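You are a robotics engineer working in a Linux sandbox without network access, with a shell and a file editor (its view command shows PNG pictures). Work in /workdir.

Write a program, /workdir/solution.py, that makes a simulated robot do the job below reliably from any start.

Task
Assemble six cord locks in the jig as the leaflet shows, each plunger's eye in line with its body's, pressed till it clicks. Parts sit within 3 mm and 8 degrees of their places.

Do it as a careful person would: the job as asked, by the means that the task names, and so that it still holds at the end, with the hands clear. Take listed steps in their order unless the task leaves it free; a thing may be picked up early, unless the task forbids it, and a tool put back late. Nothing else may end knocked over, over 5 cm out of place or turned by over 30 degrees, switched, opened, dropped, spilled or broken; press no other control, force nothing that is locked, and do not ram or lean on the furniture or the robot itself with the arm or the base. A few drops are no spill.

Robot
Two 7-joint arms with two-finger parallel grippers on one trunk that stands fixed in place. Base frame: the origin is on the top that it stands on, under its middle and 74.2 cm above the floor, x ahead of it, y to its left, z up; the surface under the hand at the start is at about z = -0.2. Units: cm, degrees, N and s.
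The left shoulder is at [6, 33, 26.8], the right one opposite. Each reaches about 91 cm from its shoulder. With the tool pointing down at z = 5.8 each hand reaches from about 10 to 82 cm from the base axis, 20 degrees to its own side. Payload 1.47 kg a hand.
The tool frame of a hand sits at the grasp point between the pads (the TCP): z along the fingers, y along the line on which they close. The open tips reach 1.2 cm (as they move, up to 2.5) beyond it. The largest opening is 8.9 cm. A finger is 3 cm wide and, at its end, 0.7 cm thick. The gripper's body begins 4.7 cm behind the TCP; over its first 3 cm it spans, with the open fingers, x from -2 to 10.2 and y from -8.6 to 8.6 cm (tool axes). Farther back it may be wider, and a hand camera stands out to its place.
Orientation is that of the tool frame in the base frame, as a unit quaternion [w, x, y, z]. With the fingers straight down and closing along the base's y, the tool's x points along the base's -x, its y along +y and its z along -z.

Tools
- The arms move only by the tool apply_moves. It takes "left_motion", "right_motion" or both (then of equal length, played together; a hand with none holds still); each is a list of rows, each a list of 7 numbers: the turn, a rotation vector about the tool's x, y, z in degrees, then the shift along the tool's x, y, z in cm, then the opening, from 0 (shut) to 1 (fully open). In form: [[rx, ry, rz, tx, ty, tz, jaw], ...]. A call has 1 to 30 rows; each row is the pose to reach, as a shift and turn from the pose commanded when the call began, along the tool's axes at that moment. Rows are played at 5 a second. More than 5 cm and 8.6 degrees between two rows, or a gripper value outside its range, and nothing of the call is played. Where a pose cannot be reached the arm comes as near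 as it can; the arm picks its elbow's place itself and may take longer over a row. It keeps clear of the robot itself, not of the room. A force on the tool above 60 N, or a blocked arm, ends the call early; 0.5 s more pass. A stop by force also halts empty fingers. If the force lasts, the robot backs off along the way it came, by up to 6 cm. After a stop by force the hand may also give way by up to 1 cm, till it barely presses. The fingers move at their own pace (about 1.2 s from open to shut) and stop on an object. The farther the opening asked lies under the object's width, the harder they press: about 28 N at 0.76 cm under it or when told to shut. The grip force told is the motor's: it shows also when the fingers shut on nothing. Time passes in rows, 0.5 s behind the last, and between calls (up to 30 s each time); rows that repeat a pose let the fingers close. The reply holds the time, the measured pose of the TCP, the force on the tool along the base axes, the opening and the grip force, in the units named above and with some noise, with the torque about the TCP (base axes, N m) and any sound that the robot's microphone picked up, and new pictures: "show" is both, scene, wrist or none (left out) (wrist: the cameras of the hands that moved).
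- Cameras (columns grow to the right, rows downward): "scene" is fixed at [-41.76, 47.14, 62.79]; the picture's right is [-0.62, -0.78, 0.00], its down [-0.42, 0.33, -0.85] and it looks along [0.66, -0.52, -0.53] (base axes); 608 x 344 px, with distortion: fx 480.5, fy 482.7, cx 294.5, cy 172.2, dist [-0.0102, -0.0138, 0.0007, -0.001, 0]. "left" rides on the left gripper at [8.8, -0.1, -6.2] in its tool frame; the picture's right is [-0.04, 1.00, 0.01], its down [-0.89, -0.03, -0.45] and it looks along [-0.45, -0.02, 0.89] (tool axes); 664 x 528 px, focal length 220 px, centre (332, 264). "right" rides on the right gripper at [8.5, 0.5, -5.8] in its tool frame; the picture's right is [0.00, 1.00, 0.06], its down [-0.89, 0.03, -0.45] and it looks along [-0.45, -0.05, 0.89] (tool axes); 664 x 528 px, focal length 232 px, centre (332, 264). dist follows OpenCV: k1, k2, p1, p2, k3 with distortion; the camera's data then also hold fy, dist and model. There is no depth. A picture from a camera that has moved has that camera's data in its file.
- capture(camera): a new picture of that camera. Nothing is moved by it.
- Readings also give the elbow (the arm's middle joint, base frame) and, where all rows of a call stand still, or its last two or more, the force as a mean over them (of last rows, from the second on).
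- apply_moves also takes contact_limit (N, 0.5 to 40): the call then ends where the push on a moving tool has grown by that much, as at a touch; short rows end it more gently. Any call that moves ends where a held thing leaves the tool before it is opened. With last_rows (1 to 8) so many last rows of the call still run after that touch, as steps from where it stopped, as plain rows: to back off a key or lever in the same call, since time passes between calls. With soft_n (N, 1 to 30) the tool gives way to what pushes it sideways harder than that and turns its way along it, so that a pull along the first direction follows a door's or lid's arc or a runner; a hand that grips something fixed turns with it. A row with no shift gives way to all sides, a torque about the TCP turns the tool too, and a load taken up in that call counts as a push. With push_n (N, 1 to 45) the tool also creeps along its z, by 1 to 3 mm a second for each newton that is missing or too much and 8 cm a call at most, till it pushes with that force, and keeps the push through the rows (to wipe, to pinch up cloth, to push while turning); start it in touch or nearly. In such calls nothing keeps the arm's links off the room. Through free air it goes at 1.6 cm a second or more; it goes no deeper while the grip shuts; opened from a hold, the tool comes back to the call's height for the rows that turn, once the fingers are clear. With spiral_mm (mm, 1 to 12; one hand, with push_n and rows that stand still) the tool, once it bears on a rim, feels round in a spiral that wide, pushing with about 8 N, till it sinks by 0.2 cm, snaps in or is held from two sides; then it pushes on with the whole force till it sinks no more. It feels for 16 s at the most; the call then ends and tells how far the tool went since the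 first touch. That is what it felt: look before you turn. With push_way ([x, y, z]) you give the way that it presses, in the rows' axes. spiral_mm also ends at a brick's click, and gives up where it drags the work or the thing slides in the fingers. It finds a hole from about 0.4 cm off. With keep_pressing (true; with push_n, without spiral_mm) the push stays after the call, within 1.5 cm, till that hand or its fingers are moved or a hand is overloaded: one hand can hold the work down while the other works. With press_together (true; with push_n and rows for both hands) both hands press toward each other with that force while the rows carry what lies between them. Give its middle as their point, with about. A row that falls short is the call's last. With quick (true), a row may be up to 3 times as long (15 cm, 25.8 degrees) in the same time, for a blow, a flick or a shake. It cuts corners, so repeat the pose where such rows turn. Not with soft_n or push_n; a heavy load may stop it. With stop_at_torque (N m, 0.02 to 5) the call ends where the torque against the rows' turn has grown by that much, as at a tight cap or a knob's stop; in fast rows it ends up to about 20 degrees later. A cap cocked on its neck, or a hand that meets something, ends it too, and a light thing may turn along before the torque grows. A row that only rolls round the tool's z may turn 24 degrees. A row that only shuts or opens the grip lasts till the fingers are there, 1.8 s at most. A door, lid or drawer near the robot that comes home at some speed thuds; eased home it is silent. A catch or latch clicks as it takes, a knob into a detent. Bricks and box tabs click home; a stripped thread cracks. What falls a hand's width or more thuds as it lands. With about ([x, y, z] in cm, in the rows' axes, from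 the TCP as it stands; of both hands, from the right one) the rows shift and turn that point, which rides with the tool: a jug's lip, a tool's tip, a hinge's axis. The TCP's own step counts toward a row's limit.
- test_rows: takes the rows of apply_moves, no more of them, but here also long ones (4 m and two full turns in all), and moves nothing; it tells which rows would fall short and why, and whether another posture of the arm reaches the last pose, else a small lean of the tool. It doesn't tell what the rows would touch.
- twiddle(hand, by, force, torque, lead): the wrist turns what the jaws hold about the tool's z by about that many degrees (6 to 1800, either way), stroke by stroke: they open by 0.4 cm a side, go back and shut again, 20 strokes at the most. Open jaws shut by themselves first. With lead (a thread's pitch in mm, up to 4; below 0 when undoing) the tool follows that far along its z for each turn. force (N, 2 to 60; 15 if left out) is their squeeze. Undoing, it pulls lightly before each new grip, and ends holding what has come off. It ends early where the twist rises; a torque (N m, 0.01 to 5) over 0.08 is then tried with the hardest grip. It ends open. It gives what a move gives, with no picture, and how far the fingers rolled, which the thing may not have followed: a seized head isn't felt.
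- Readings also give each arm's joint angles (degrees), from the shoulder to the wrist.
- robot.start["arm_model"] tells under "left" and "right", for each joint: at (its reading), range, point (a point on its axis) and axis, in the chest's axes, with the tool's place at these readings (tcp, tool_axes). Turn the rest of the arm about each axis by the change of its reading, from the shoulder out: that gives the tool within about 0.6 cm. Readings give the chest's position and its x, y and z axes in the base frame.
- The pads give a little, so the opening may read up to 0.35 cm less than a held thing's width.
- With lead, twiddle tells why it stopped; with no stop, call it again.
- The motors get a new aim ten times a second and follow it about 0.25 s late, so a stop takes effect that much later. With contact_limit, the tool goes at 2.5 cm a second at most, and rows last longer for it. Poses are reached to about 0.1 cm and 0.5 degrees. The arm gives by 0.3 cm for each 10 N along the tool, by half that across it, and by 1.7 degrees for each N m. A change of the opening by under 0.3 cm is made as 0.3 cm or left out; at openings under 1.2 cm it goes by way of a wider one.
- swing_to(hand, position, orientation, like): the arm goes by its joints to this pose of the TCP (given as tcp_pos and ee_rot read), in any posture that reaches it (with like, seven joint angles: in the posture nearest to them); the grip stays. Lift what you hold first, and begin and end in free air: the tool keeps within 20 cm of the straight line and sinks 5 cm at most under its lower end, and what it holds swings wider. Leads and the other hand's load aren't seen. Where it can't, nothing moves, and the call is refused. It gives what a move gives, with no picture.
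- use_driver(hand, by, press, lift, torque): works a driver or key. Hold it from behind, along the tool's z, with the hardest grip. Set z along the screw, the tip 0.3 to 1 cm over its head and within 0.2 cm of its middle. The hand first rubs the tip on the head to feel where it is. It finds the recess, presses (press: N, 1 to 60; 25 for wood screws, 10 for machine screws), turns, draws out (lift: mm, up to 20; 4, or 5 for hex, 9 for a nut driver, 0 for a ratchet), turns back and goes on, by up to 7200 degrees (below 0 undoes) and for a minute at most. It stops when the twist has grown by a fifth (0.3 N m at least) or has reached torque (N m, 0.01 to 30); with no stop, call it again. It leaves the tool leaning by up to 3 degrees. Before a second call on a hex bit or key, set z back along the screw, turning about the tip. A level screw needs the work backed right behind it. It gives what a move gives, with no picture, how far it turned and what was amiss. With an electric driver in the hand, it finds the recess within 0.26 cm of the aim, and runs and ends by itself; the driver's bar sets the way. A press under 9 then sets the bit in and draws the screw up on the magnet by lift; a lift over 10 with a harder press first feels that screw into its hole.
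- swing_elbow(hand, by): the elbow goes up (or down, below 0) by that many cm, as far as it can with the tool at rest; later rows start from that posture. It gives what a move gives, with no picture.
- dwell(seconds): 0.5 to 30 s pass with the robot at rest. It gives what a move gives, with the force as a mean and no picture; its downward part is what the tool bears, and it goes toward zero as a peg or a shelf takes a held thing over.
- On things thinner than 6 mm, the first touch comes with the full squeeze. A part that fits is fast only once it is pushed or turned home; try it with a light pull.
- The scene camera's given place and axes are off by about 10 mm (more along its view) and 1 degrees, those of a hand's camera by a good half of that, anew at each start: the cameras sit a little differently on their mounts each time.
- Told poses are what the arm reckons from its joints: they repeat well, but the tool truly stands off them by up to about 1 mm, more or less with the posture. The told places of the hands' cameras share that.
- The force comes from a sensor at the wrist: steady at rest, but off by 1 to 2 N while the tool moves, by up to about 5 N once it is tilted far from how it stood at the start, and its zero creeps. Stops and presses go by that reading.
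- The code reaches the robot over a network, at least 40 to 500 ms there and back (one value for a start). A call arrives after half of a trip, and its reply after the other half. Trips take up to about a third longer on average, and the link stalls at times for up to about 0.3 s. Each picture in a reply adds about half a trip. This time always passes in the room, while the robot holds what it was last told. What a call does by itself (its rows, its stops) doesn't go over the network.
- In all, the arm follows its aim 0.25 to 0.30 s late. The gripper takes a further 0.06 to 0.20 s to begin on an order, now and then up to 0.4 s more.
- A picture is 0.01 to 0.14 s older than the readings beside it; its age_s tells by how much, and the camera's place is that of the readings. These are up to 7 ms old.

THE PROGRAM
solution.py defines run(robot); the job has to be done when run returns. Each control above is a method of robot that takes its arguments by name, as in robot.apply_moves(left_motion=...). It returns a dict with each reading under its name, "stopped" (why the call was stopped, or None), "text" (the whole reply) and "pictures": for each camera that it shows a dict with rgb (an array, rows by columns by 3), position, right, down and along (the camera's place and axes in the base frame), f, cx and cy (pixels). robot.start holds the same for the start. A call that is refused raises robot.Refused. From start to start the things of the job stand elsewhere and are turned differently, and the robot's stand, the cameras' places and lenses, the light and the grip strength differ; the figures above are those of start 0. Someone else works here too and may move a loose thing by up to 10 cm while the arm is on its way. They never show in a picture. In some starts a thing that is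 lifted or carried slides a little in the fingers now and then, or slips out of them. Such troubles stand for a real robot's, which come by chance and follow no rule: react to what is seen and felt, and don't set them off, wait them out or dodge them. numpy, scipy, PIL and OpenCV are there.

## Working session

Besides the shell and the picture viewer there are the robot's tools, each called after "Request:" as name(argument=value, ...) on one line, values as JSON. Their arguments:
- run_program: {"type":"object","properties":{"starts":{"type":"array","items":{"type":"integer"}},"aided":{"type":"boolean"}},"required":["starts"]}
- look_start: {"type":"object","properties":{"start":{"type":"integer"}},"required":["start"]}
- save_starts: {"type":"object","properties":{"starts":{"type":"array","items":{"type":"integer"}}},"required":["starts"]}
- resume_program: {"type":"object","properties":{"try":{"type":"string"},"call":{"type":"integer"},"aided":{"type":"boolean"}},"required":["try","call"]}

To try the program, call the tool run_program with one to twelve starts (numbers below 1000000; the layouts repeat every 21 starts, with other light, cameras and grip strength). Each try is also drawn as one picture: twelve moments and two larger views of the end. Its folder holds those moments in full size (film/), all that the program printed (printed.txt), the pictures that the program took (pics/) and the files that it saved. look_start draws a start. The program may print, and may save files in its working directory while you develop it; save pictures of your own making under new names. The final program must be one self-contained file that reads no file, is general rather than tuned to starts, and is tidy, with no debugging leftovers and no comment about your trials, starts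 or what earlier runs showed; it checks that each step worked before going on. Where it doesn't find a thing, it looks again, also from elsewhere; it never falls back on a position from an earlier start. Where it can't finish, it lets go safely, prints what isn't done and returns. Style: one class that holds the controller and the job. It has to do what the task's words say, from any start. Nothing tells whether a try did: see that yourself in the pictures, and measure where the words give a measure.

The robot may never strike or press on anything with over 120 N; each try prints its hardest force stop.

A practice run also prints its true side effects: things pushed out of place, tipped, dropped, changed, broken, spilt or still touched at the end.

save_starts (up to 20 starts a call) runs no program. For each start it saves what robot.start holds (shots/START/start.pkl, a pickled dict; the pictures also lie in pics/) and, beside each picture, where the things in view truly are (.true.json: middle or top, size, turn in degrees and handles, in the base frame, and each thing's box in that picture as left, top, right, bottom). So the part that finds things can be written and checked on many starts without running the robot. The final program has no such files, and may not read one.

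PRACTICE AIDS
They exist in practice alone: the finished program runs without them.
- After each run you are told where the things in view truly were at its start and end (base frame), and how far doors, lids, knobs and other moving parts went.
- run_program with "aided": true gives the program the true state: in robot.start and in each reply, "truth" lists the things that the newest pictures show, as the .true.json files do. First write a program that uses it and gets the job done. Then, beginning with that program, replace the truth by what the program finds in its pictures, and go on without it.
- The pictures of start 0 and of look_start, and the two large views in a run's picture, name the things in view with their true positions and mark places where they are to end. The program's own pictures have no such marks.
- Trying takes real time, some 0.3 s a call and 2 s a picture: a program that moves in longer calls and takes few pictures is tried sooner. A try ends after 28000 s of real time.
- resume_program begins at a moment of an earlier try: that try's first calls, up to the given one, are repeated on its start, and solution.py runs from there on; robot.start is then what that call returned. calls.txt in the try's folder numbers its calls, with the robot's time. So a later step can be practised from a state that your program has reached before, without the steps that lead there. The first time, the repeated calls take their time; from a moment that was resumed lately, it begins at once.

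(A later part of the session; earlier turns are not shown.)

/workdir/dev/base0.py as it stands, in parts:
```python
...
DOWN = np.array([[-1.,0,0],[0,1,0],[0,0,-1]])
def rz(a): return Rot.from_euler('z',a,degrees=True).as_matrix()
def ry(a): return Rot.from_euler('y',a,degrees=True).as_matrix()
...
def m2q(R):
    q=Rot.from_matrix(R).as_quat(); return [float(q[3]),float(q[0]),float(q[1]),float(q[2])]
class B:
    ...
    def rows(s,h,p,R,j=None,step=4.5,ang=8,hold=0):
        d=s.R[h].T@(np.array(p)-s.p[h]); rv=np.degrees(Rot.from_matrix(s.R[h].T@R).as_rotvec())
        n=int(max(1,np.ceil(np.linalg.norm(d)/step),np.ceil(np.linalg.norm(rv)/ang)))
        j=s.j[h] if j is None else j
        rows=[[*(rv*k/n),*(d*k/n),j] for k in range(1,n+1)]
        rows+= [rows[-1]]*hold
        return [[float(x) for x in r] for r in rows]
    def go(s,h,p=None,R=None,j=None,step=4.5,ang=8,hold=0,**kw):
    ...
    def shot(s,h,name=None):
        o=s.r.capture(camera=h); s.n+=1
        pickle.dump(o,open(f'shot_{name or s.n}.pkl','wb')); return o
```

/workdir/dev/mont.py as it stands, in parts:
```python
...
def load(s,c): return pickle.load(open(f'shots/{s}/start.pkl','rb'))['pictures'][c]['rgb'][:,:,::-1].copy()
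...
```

```bash
cd /workdir && cat > dev/m.py <<'E'
#!/usr/bin/env python3
"""m.py out cols scale [-r] [-c x0,y0,x1,y1] files[:x0,y0,x1,y1]..."""
import sys,cv2,numpy as np,os
a=sys.argv[1:]; out,cols,sc=a[0],int(a[1]),float(a[2]); a=a[3:]; rot=False; crop=None
while a[0][0]=='-':
    if a[0]=='-r': rot=True; a=a[1:]
    elif a[0]=='-c': crop=list(map(int,a[1].split(','))); a=a[2:]
ims=[]
for f in a:
    c=crop
    if ':' in f: f,c=f.split(':'); c=list(map(int,c.split(',')))
    im=cv2.imread(f)
    if c: im=im[c[1]:c[3],c[0]:c[2]]
    if rot: im=im[::-1,::-1]
    im=cv2.resize(im,None,fx=sc,fy=sc,interpolation=cv2.INTER_CUBIC if sc>1 else cv2.INTER_AREA)
    cv2.putText(im,os.path.basename(f)[:-4],(3,14),0,0.5,(0,255,0),1); ims.append(im)
H=max(i.shape[0] for i in ims); W=max(i.shape[1] for i in ims)
ims=[cv2.copyMakeBorder(i,0,H-i.shape[0],0,W-i.shape[1],0) for i in ims]
while len(ims)%cols: ims.append(np.zeros_like(ims[0]))
cv2.imwrite(out,np.vstack([np.hstack(ims[i:i+cols]) for i in range(0,len(ims),cols)]))
E
chmod +x dev/m.py; P=runs/004_start0/pics; dev/m.py pics/a.png 3 1 -r $P/005_left.png $P/007_left.png $P/009_left.png $P/014_left.png $P/016_left.png $P/019_left.png;  dev/m.py pics/b.png 3 1 $P/022_left.png $P/026_left.png $P/031_right.png
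```

```text
(no output)
```

View /workdir/pics/a.png

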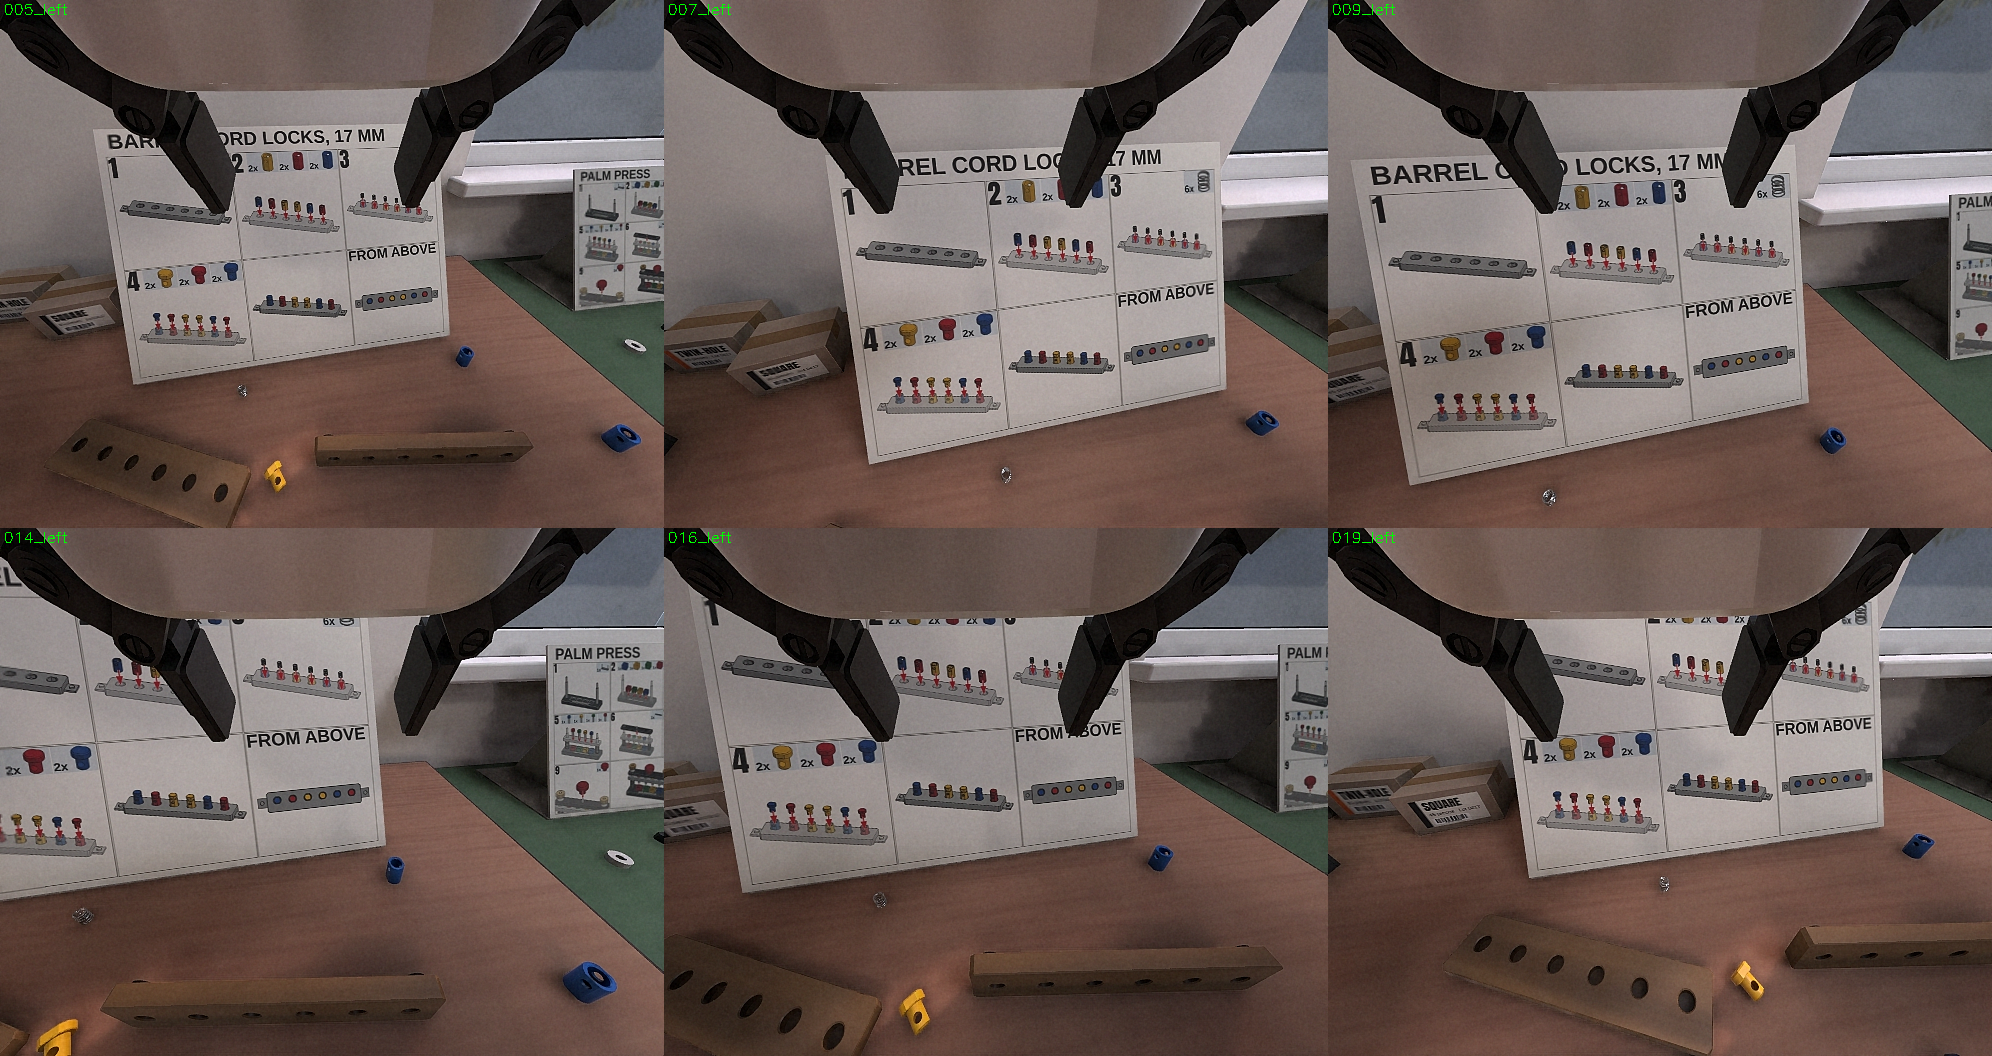

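View /workdir/pics/b.png

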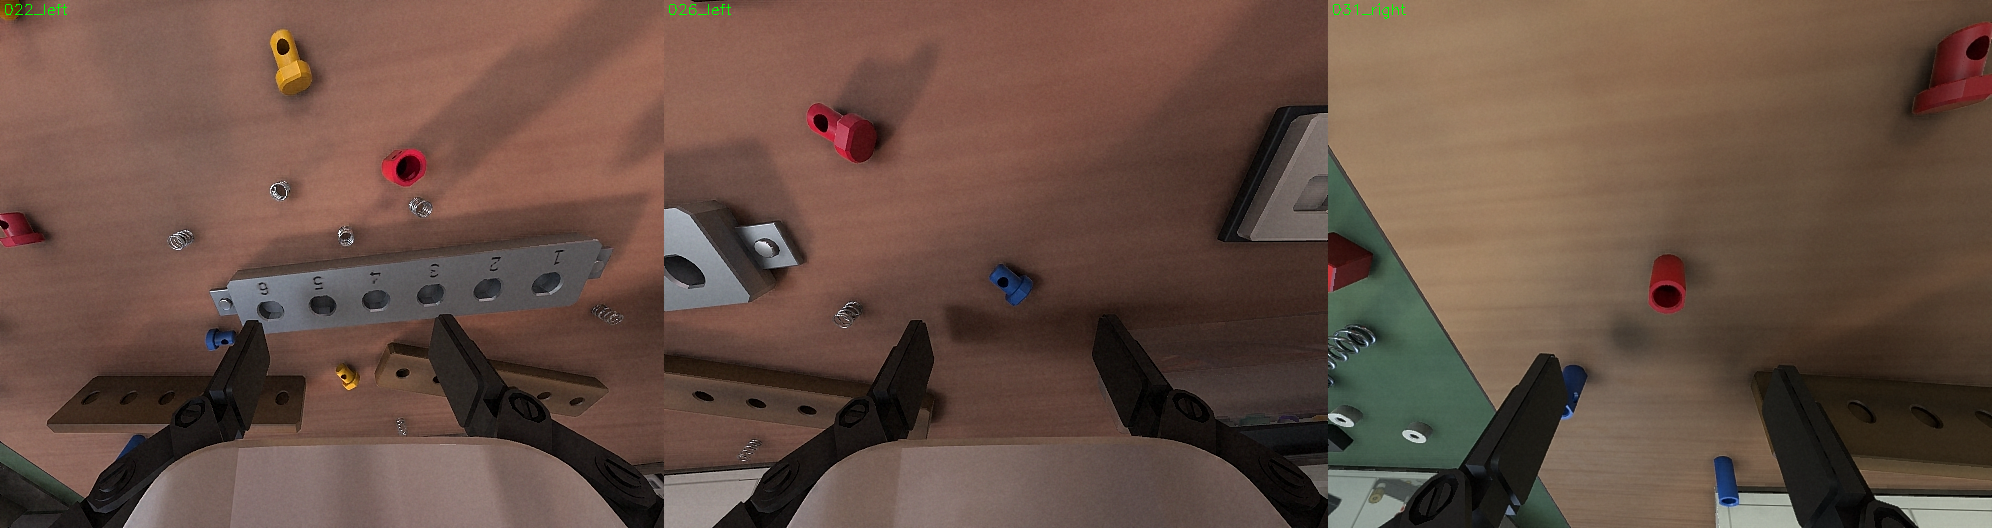

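```bash
cd /workdir && P=runs/004_start0/pics; dev/m.py pics/a.png 4 4 $P/022_left.png:235,10,345,110 $P/022_left.png:350,130,460,230 $P/022_left.png:255,160,365,260 $P/026_left.png:125,85,235,185 $P/026_left.png:290,235,400,335 $P/026_left.png:130,265,240,365 $P/031_right.png:285,235,395,335 $P/031_right.png:554,15,664,115 $P/014_left.png:535,400,645,500 $P/016_left.png:200,428,310,528 $P/022_left.png:345,245,455,345 $P/022_left.png:465,230,575,330;  dev/m.py pics/b.png 1 4 -r $P/016_left.png:180,180,600,440
```

```text
(no output)
```

View /workdir/pics/a.png

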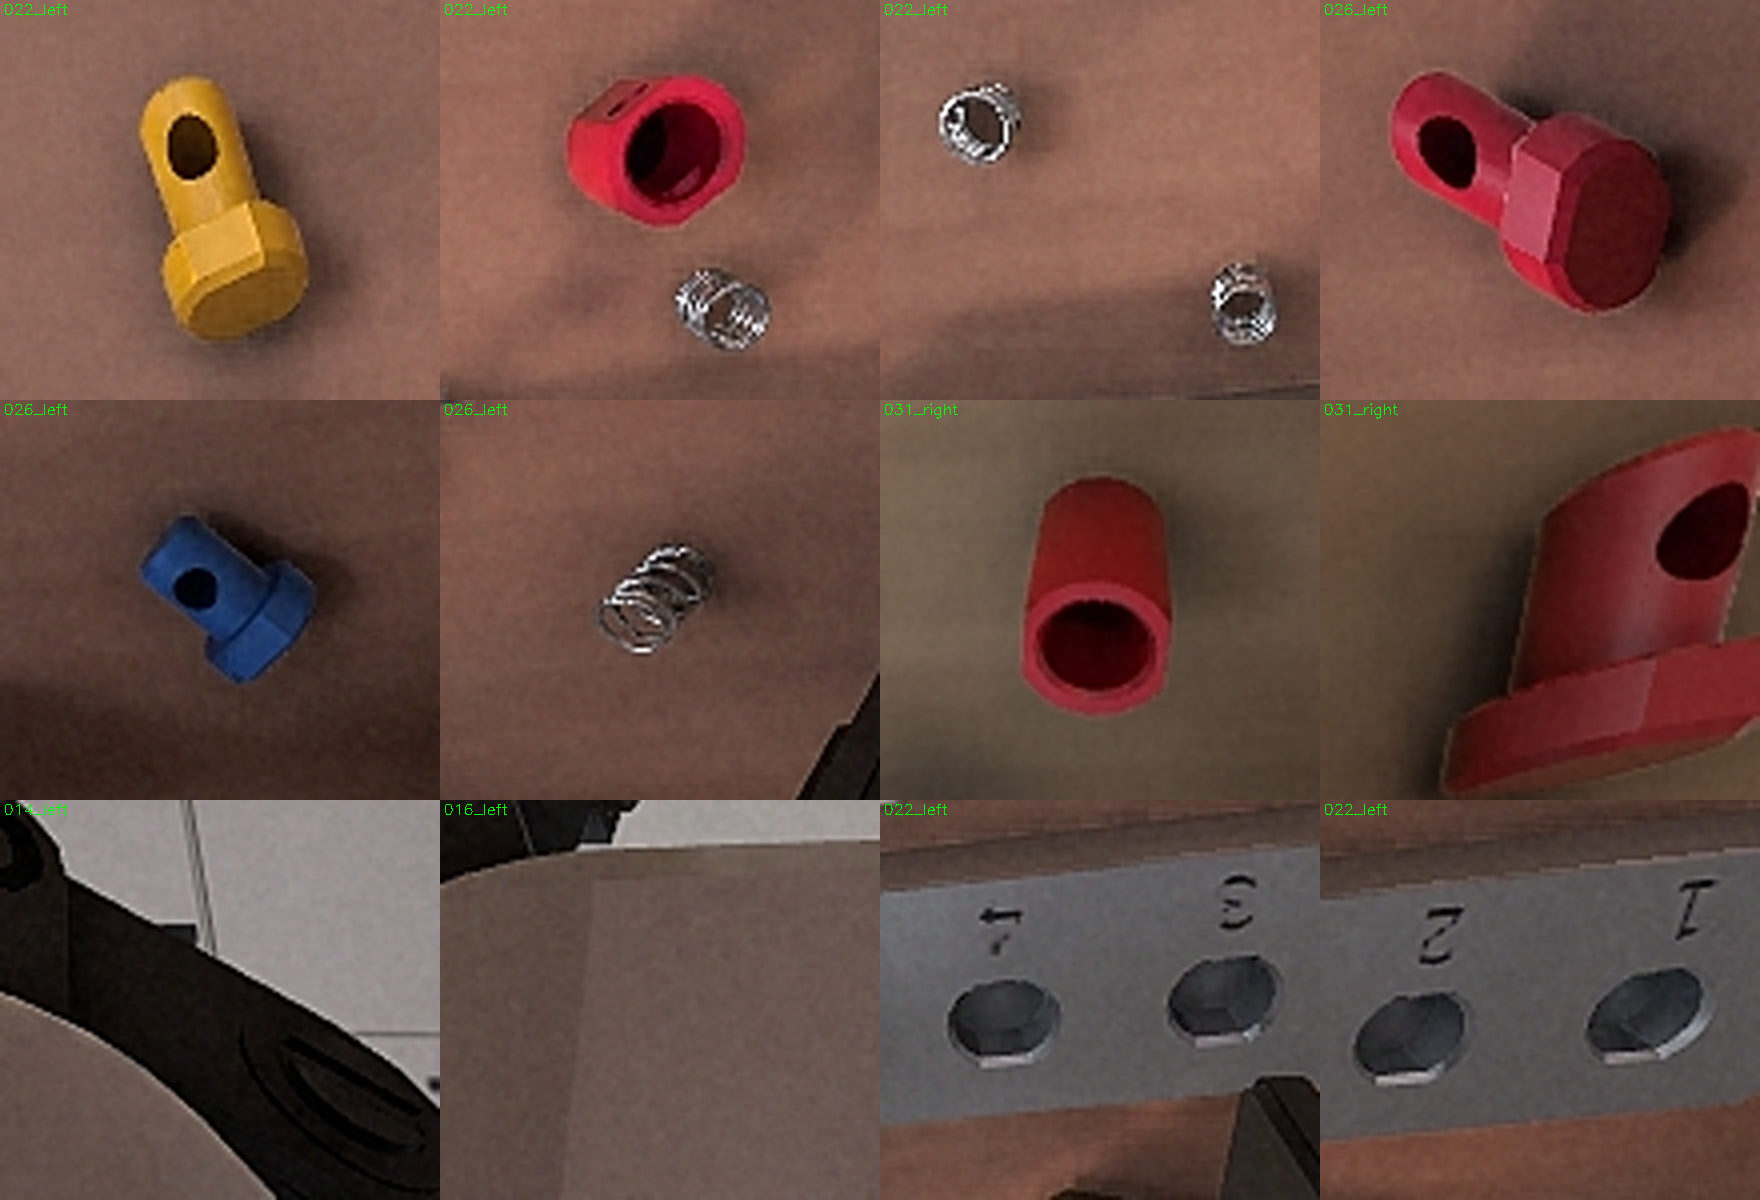

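View /workdir/pics/b.png

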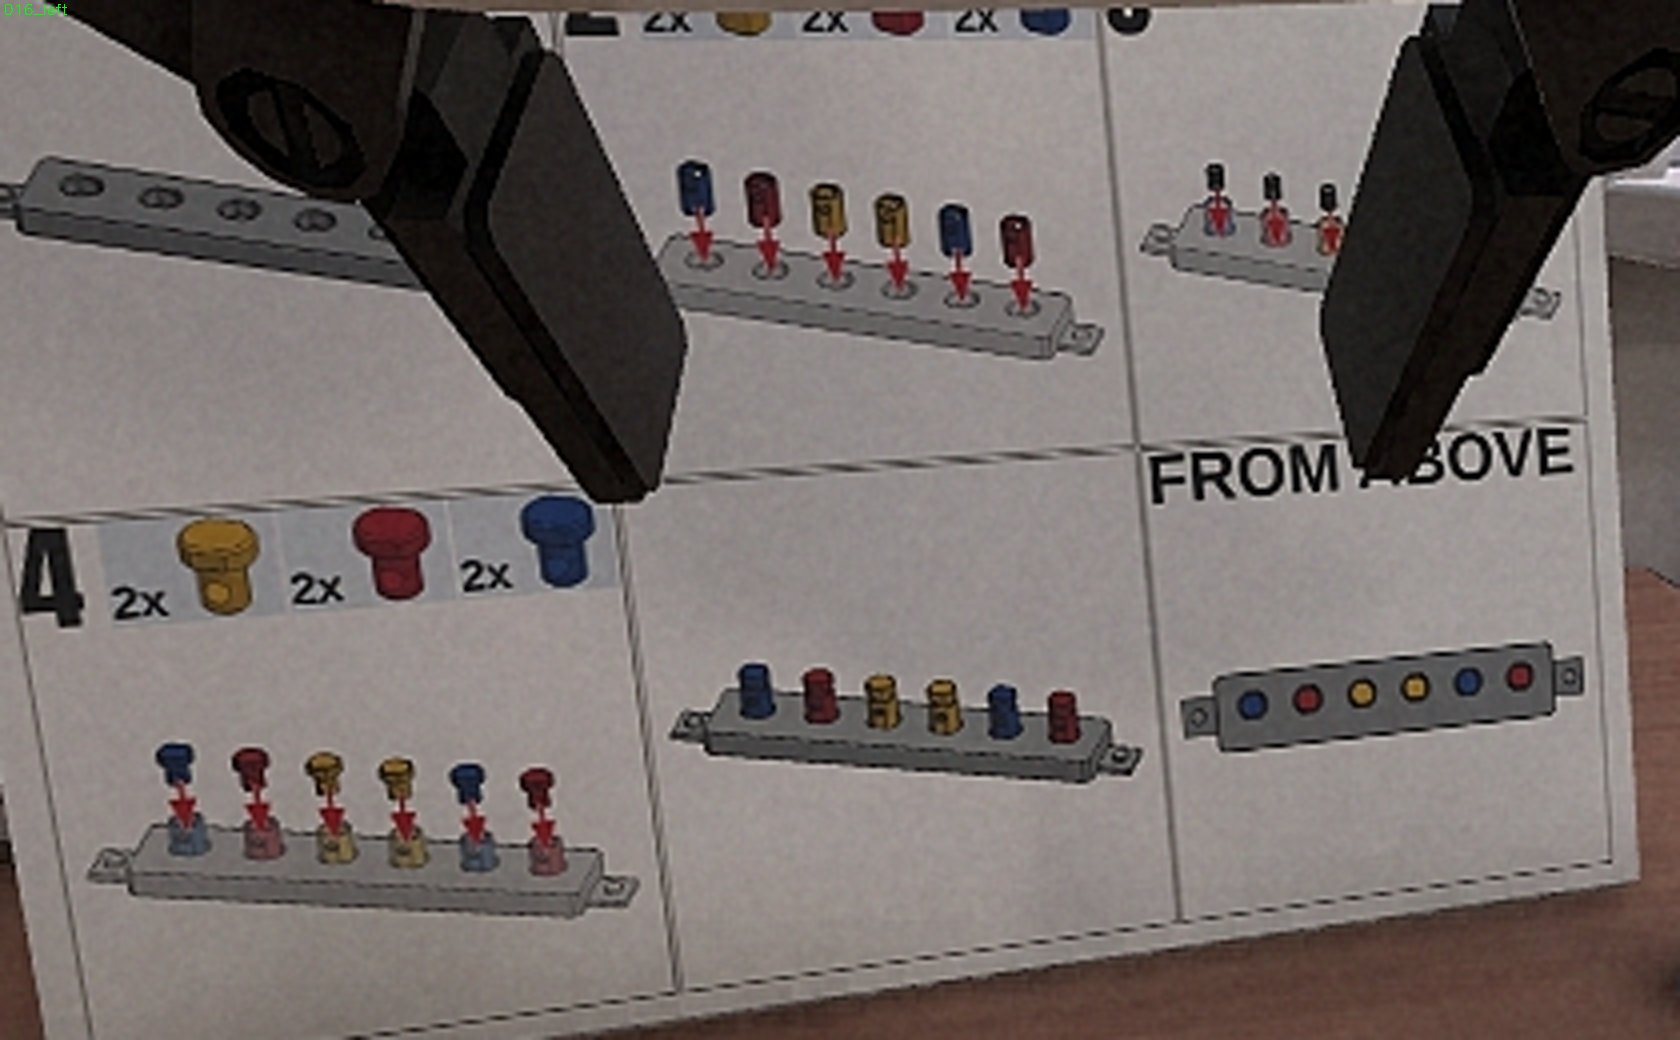

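View /workdir/runs/004_start0/film.png

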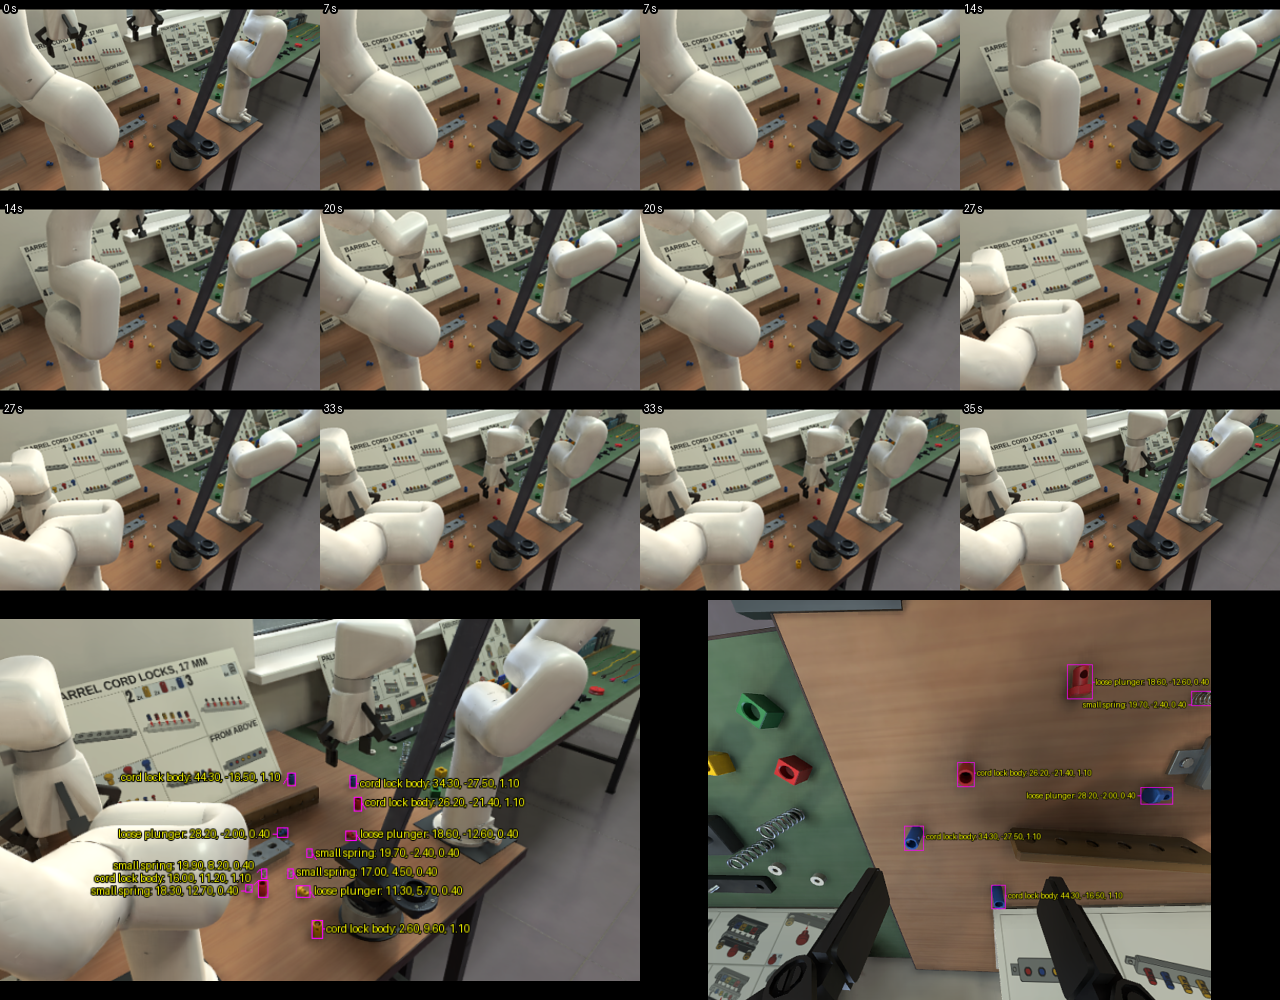

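```bash
cd /workdir && cat > dev/kin0.py <<'E'
def unit(v):
    v=np.asarray(v,float); return v/np.linalg.norm(v,axis=-1,keepdims=True)
def turn(axis,deg):
    return Rot.from_rotvec(np.multiply.outer(np.radians(deg),unit(axis))).as_matrix()
def angle_about(axis,a,b):
    a=a-axis*np.sum(a*axis,-1,keepdims=True); b=b-axis*np.sum(b*axis,-1,keepdims=True)
    return np.degrees(np.arctan2(np.sum(np.cross(a,b)*axis,-1),np.sum(a*b,-1)))
class Kin:
    def __init__(s,m,chest):
        s.at=np.array(m['at']); s.rng=np.array(m['range']); s.pt=np.array(m['point'])+chest; s.ax=unit(m['axis'])
        s.tcp=np.array(m['tcp'])+chest; s.R0=Rot.from_matrix(np.array(m['tool_axes']).T).as_matrix()
    def links(s,q):
        R=np.eye(3); t=np.zeros(3); out=[]
        for i in range(7):
            Ri=turn(s.ax[i],q[i]-s.at[i]); t=t+R@(s.pt[i]-Ri@s.pt[i]); R=R@Ri; out.append((R,t))
        return out
    def fk(s,q):
        R,t=s.links(q)[-1]; return R@s.tcp+t,R@s.R0
    def ik(s,p,Rg,q,n=60):
        q=np.array(q,float)
        for _ in range(n):
            L=s.links(q); R,t=L[-1]; x=R@s.tcp+t
            e=np.r_[(p-x)/30,Rot.from_matrix(Rg@(R@s.R0).T).as_rotvec()]
            if np.abs(e).max()<1e-5: break
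            J=np.array([np.r_[np.cross(Ri@s.ax[i],x-(Ri@s.pt[i]+ti))/30,Ri@s.ax[i]] for i,(Ri,ti) in enumerate(L)]).T
            d=np.degrees(J.T@np.linalg.solve(J@J.T+1e-4*np.eye(6),e)); q+=d*min(1,10/np.abs(d).max())
        return q
E
cat > dev/t1.py <<'E'
exec(open('dev/base0.py').read()); exec(open('dev/kin0.py').read())
np.set_printoptions(precision=3,suppress=True,linewidth=150)
st=pickle.load(open('shots/0/start.pkl','rb'))
K={h:Kin(st['arm_model'][h],np.array(st['chest position'])) for h in ('left','right')}
print(K['left'].fk([96.5, -15.1, -46.4, 160.6, -21.1, 31.7, -110.5]))
print(K['left'].fk([76.9, 9.7, -26.7, 104.2, -24.6, 50.1, -115.6]))
print(K['right'].fk([60.4, -20.1, -42.2, 168.7, -28.0, 29.6, -135.2]))
for h in K:
    k=K[h]; print(h)
    for i,(R,t) in enumerate(k.links(np.zeros(7))): print(R@k.pt[i]+t,R@k.ax[i])
    print(k.fk(np.zeros(7)))
import cv2
ims=[]
for s in (0,7,12,13,16,20,8,5):
    st=pickle.load(open(f'shots/{s}/start.pkl','rb')); c=st['pictures']['scene']
    im=cv2.resize(c['rgb'][:,:,::-1].copy(),None,fx=1.5,fy=1.5)
    def pr(p):
        d=np.array(p,float)-c['position']; z=d@c['along']; return (int(1.5*(c['f']*(d@c['right'])/z+c['cx'])),int(1.5*(c['fy']*(d@c['down'])/z+c['cy'])))
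    for z in range(0,70,10):
        cv2.circle(im,pr([0,0,z]),3,(0,255,0),-1)
    for x in (-10,-5,5,10): cv2.circle(im,pr([x,0,0]),2,(0,0,255),-1); cv2.circle(im,pr([x,0,10]),2,(0,255,255),-1);cv2.circle(im,pr([0,x,0]),2,(255,0,255),-1)
    u=pr([0,0,20])[0]; u=int(np.clip(u-230,0,912-460)); ims.append(im[:,u:u+460])
cv2.imwrite('pics/a.png',np.vstack([np.hstack(ims[:4]),np.hstack(ims[4:])]))
E
python3 dev/t1.py
```

```text
(array([24.09 ,  7.979,  6.034]), array([[-1.   , -0.004,  0.   ],
       [-0.004,  1.   ,  0.   ],
       [-0.   ,  0.   , -1.   ]]))
(array([47.995, -9.069, 29.055]), array([[-0.865, -0.   ,  0.501],
       [-0.001,  1.   , -0.001],
       [-0.501, -0.002, -0.865]]))
(array([ 29.935, -21.528,   4.504]), array([[-1.   , -0.001, -0.002],
       [-0.001,  1.   , -0.002],
       [ 0.002, -0.002, -1.   ]]))
left
[ 5.99 32.99 26.82] [ 0.  0. -1.]
[ 5.99 32.99 26.82] [-0.  1.  0.]
[ 5.993 32.987 56.124] [-0. -0. -1.]
[11.25  32.988 56.122] [-0.  1.  0.]
[ 3.504 32.986 90.365] [-0.  0. -1.]
[ 3.504 32.986 90.365] [ 0.  1. -0.]
[ -4.103  32.988 100.069] [ 0. -0. -1.]
(array([ -4.11 ,  32.989, 115.039]), array([[-1., -0., -0.],
       [ 0., -1.,  0.],
       [-0.,  0.,  1.]]))
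right
[  5.99 -33.01  26.82] [0. 0. 1.]
[  5.99 -33.01  26.82] [ 0.  1. -0.]
[  5.989 -33.009  56.127] [0. 0. 1.]
[ 11.247 -33.007  56.123] [-0.  1. -0.]
[  3.505 -33.007  90.365] [ 0. -0.  1.]
[  3.505 -33.007  90.365] [-0.  1. -0.]
[ -4.105 -33.011 100.069] [ 0. -0.  1.]
(array([ -4.113, -33.011, 115.049]), array([[-1.,  0.,  0.],
       [-0., -1., -0.],
       [ 0., -0.,  1.]]))
```

View /workdir/pics/a.png

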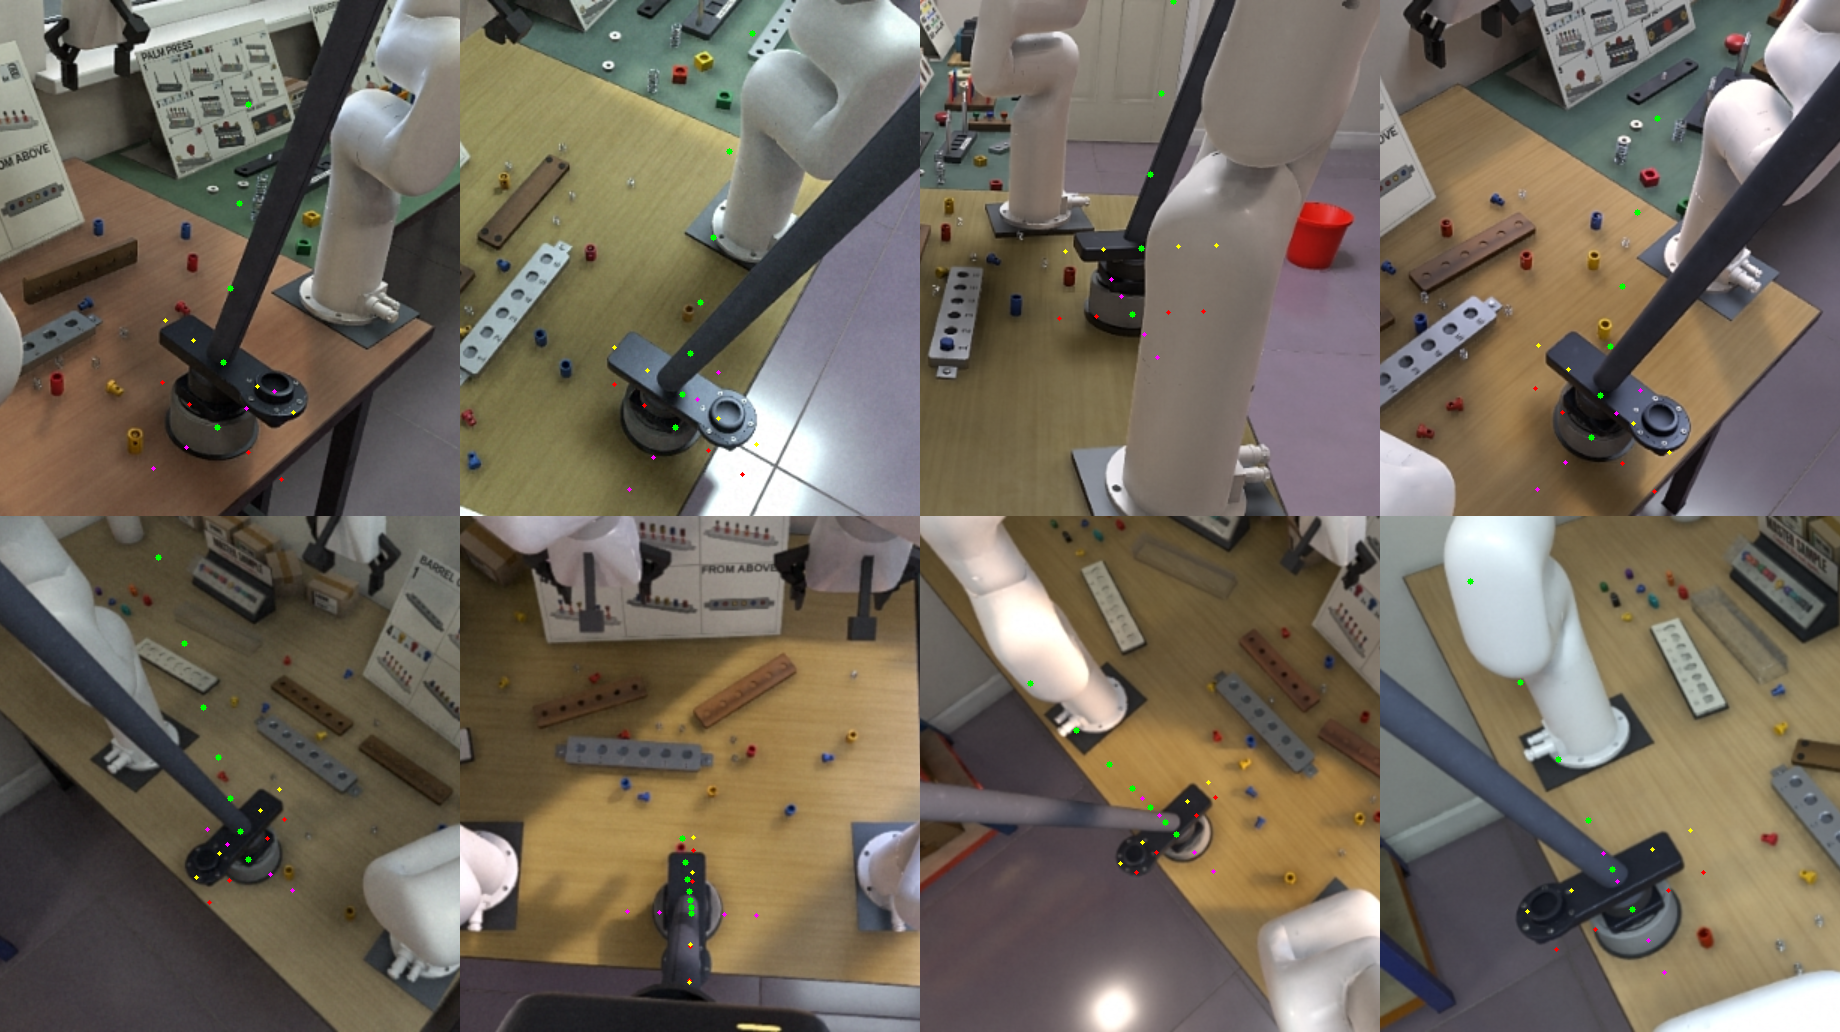

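```bash
cd /workdir && cat > dev/t2.py <<'E'
exec(open('dev/base0.py').read()); exec(open('dev/kin0.py').read())
import re
np.set_printoptions(precision=1,suppress=True,linewidth=150)
st=pickle.load(open('shots/0/start.pkl','rb'))
K={h:Kin(st['arm_model'][h],np.array(st['chest position'])) for h in ('left','right')}
q={h:np.array(st[h+'_joint angles']) for h in K}
for l in open('runs/004_start0/printed.txt'):
    if not l.startswith('go'): continue
    h=l.split()[1]; qn=np.array(eval(re.search(r'q (\[.*?\])',l).group(1))); k=K[h]
    p0,R0=k.fk(q[h]); p1,R1=k.fk(qn); rv=Rot.from_matrix(R0.T@R1).as_rotvec(); x=q[h]
    for t in np.linspace(0,1,30): x=k.ik(p0+(p1-p0)*t,R0@Rot.from_rotvec(rv*t).as_matrix(),x)
    print(h,qn,x-qn); q[h]=qn
E
python3 dev/t2.py
cat dev/base0.py dev/kin0.py > solution.py; cat >> solution.py <<'E'
def run(robot):
    b=B(robot); st=robot.start; t0=time.time()
    K={h:Kin(st['arm_model'][h],np.array(st['chest position'])) for h in ('left','right')}
    def swing(h,p,R,seed=None):
        q=K[h].ik(np.array(p,float),R,seed if seed is not None else b.last[h+'_joint angles'],200)
        try:
            o=robot.swing_to(hand=h,position=[float(x) for x in p],orientation=m2q(R),like=[float(x) for x in q])
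        except robot.Refused as e:
            print('refused',e); return
        b.last=o; b.p[h]=np.array(p,float); b.R[h]=R
        print('swing',h,p,np.round(q,1),o[h+'_joint angles'],o[h+'_tcp_pos'],o['time_s'],o['stopped'],'real',time.time()-t0)
        return o
    # fingertip reach by opening
    b.go('right',[25,-30,12],DOWN)
    b.go('right',[25,-30,3.5],DOWN)
    for g in (8.89,5,3,1.7,0):
        b.go('right',[25,-30,3.2],DOWN,j=g/8.89,hold=3)
        o=b.go('right',[25,-30,0.2],DOWN,step=0.1,contact_limit=3)
        print(o['text'] if g==0 else '',o['right_tcp_pos'],'real',time.time()-t0)
    b.go('right',[25,-30,15],DOWN,j=1)
    print(robot.test_rows(right_motion=b.rows('right',[3,0,12],DOWN))['text'])
    # look at the left gripper with the right camera
    o=swing('left',[28,14,12],DOWN); print(o['text'])
    swing('right',[28,-8,22],rz(90)@ry(-55)@DOWN)
    for g in (8.89,3,1.2):
        b.go('left',j=g/8.89); b.shot('right'); b.shot('left')
    swing('left',[28,14,12],rz(90)@DOWN)
    for g in (1.2,3,8.89):
        b.go('left',j=g/8.89); b.shot('right')
    swing('left',[28,14,12],rz(170)@DOWN); b.shot('right')
    swing('left',[28,14,12],rz(270)@DOWN); b.shot('right')
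    print('real',time.time()-t0)
    robot.dwell(seconds=20)
    print('real',time.time()-t0)
E
```

```text
right [  44.6  -60.7  -31.   145.5  -26.8   90.9 -152.3] [ 0.6 -0.3 -0.3 -0.  -0.3  0.3  0.4]
left [  79.8   -9.6  -34.   113.5   -5.5   74.6 -132.4] [ 2.  -0.2 -1.8 -0.  -0.4  0.   0.3]
left [  76.1  -21.6  -20.9  136.7  -41.5   52.7 -101.7] [-1.6  0.2  1.4  0.1  0.6 -0.4 -0.4]
left [  68.9  -31.5  -34.   139.2  -45.9   50.1 -119.7] [-0.1  0.   0.1  0.   0.1 -0.  -0. ]
left [  75.5  -11.1  -30.8  124.9  -36.4   47.7 -114.9] [ 1.6 -0.2 -1.5 -0.  -0.4  0.2  0.3]
left [  76.9    9.7  -26.7  104.2  -24.6   50.1 -115.6] [ 1.5  0.1 -1.6  0.   0.4 -0.1 -0.2]
left [ 80.4   8.3 -24.  120.9 -35.2  39.7 -97.6] [ 1.6  0.1 -1.6  0.   0.3 -0.1 -0.2]
left [ 81.3 -12.4 -32.1 141.1 -49.5  39.  -94.7] [-4.8  0.5  4.6  0.2  1.3 -0.8 -0.9]
left [  69.9  -36.1  -34.9  157.7  -60.6   43.1 -101.1] [-0.1  0.   0.   0.   0.  -0.  -0. ]
left [  93.4  -23.3  -45.9  152.7  -23.1   46.4 -113.6] [ 0.1 -0.  -0.1 -0.  -0.   0.   0. ]
left [  96.5  -15.1  -46.4  160.6  -21.1   31.7 -110.5] [ 0.6 -0.2 -0.7 -0.  -0.4  0.1  0.3]
left [  34.2  -73.1  -51.5  176.1  -50.6   75.4 -148.8] [-0.2  0.2  0.2  0.   0.2 -0.2 -0.2]
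left [  46.7  -50.4  -78.9  172.   -72.4   52.5 -143.3] [ 0.  -0.1 -0.1 -0.  -0.1  0.1  0. ]
left [  39.7  -69.5  -46.9  165.8  -44.2   79.3 -150.7] [ 0.3 -0.3 -0.2 -0.  -0.3  0.3  0.3]
right [  57.6  -37.7  -34.5  164.1  -26.4   51.8 -133.9] [-0.6  0.2  0.6  0.   0.5 -0.2 -0.4]
right [  60.4  -20.1  -42.2  168.7  -28.    29.6 -135.2] [ 0.1 -0.  -0.2 -0.  -0.1  0.   0.1]
right [  57.2  -38.   -34.3  164.4  -26.4   51.4 -133.9] [ 0.1 -0.  -0.1 -0.  -0.1  0.   0.1]
```

Request:
run_program(starts=[0], aided=true)

```text
start 0: the program ran to its end; ended at 78 s after 37 calls; force stops 0; side effects: none; picture: runs/005_start0/film.png
truly, at the start (base frame, cm): cord lock body middle [34.3, -27.5, 1.1], turned -164.0 degrees; small spring middle [26.9, 27.7, 0.4], turned 83.0 degrees; cord lock body middle [16.0, 11.2, 1.1], turned 127.0 degrees; small spring middle [19.7, -2.4, 0.4], turned 29.0 degrees; small spring middle [19.9, 8.2, 0.4], turned 125.0 degrees; cord lock body middle [2.6, 9.6, 1.1], turned 50.0 degrees; small spring middle [18.3, 12.7, 0.4], turned 54.0 degrees; cord lock body middle [44.3, -16.5, 1.1], turned 9.0 degrees; small spring middle [41.4, 13.8, 0.4], turned -4.0 degrees; cord lock body middle [26.2, -21.4, 1.1], turned 176.0 degrees; small spring middle [17.0, 4.5, 0.4], turned -68.0 degrees; loose plunger middle [28.2, -2.0, 0.4], turned 179.0 degrees; loose plunger middle [18.0, 30.5, 0.4], turned 150.0 degrees; loose plunger middle [11.3, 5.7, 0.4], turned 107.0 degrees; loose plunger middle [33.0, 8.1, 0.4], turned 128.0 degrees; loose plunger middle [25.1, 36.8, 0.4], turned 139.0 degrees
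truly, at the end (base frame, cm): cord lock body middle [34.3, -27.5, 1.1], turned -164.0 degrees; small spring middle [26.9, 27.7, 0.4], turned 83.0 degrees; cord lock body middle [16.0, 11.2, 1.1], turned 127.0 degrees; small spring middle [19.7, -2.4, 0.4], turned 29.0 degrees; small spring middle [19.9, 8.2, 0.4], turned 125.0 degrees; cord lock body middle [2.6, 9.6, 1.1], turned 50.0 degrees; small spring middle [18.3, 12.7, 0.4], turned 54.0 degrees; cord lock body middle [44.3, -16.5, 1.1], turned 9.0 degrees; small spring middle [41.4, 13.8, 0.4], turned -4.0 degrees; cord lock body middle [26.2, -21.4, 1.1], turned 176.0 degrees; small spring middle [17.0, 4.5, 0.4], turned -68.0 degrees; loose plunger middle [28.2, -2.0, 0.4], turned 179.0 degrees; loose plunger middle [18.0, 30.5, 0.4], turned 150.0 degrees; loose plunger middle [11.3, 5.7, 0.4], turned 107.0 degrees; loose plunger middle [33.0, 8.1, 0.4], turned 128.0 degrees; loose plunger middle [25.1, 36.8, 0.4], turned 139.0 degrees
33.3  160.4  -22.    47.9 -122.4] [70.7, -30.1, -31.8, 160.5, -21.2, 47.7, -122.8] [27.97, 14.0, 11.99] 33.7 None real 17.638869524002075
time_s: 33.7
left_tcp_pos: [27.97, 14.0, 11.99]
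left_ee_rot: [0.001, 0.0, 1.0, 0.001]
left_ft_force: [0.1, 0.2, 0.2]
left_wrist_torque: [-0.04, 0.02, -0.01]
left_finger_gap: 8.89
left_grasp_force: 0.1
left_joint angles: [70.7, -30.1, -31.8, 160.5, -21.2, 47.7, -122.8]
left_elbow: [5.0, 44.2, 54.39]
right_tcp_pos: [24.89, -29.92, 15.0]
right_ee_rot: [0.001, -0.001, 1.0, -0.001]
right_ft_force: [0.0, 0.1, -0.1]
right_wrist_torque: [-0.02, 0.0, 0.0]
right_finger_gap: 8.89
right_grasp_force: 0.0
right_joint angles: [57.0, -79.9, -44.0, 169.7, -43.4, 87.4, -130.2]
right_elbow: [-6.31, -58.59, 35.7]
chest position: [-0.01, -0.01, 26.82]
chest axes: [[1.0, 0.0, 0.0], [0.0, 1.0, 0.0], [0.0, 0.0, 1.0]]
swing right [28, -8, 22] [  86.7 -106.5  -81.9  168.3  -70.1   54.8 -198. ] [90.4, -34.3, -77.3, 148.3, -140.7, -33.0, -110.6] [28.0, -8.04, 22.05] 37.1 None real 19.347386360168457
go left [28. 14. 12.] err [-0.01 -0.01  0.01] [-0.11 -0.11  0.  ] gap 8.89 F [0.3, 0.2, 0.1] q [70.8, -30.1, -31.8, 160.5, -21.1, 47.8, -122.9] None t 38.1
go left [28. 14. 12.] err [-0.01 -0.01  0.  ] [-0.11 -0.11  0.  ] gap 3.0 F [0.2, 0.2, 0.2] q [70.8, -30.1, -31.8, 160.5, -21.1, 47.8, -122.9] None t 40.6
go left [28. 14. 12.] err [-0.01 -0.01  0.  ] [-0.11 -0.11  0.  ] gap 1.22 F [0.1, 0.4, 0.1] q [70.8, -30.1, -31.8, 160.5, -21.1, 47.8, -122.9] None t 42.7
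swing left [28, 14, 12] [ 54.2 -26.9 -14.4 161.1  -9.1  45.4 -42.3] [52.8, -26.8, -12.7, 161.1, -8.2, 45.4, -42.8] [28.0, 13.96, 12.0] 46.0 None real 26.15624737739563
go left [28. 14. 12.] err [ 0.01 -0.03  0.01] [ 0.16 -0.    0.08] gap 1.22 F [0.0, 0.3, 0.0] q [52.8, -26.8, -12.8, 161.1, -8.2, 45.3, -42.9] None t 47.0
go left [28. 14. 12.] err [ 0.01 -0.03  0.  ] [ 0.16 -0.    0.08] gap 3.0 F [0.2, 0.2, 0.2] q [52.8, -26.8, -12.8, 161.1, -8.2, 45.3, -42.9] None t 48.9
go left [28. 14. 12.] err [ 0.   -0.03  0.  ] [ 0.16 -0.    0.08] gap 8.89 F [0.1, 0.2, 0.1] q [52.8, -26.8, -12.8, 161.1, -8.2, 45.3, -42.9] None t 51.0
swing left [28, 14, 12] [ 38.5 -26.2   2.5 161.2   1.6  45.   29.6] [37.4, -26.2, 3.7, 161.1, 2.2, 45.1, 29.1] [28.02, 14.02, 11.99] 53.8 None real 31.315240144729614
swing left [28, 14, 12] [ 19.4 -28.1  22.9 160.9  14.7  46.2 119.6] [19.8, -28.0, 22.8, 160.9, 14.3, 46.0, 120.1] [27.99, 13.96, 11.96] 56.9 None real 33.40140104293823
real 33.9191575050354
real 42.25132966041565
```

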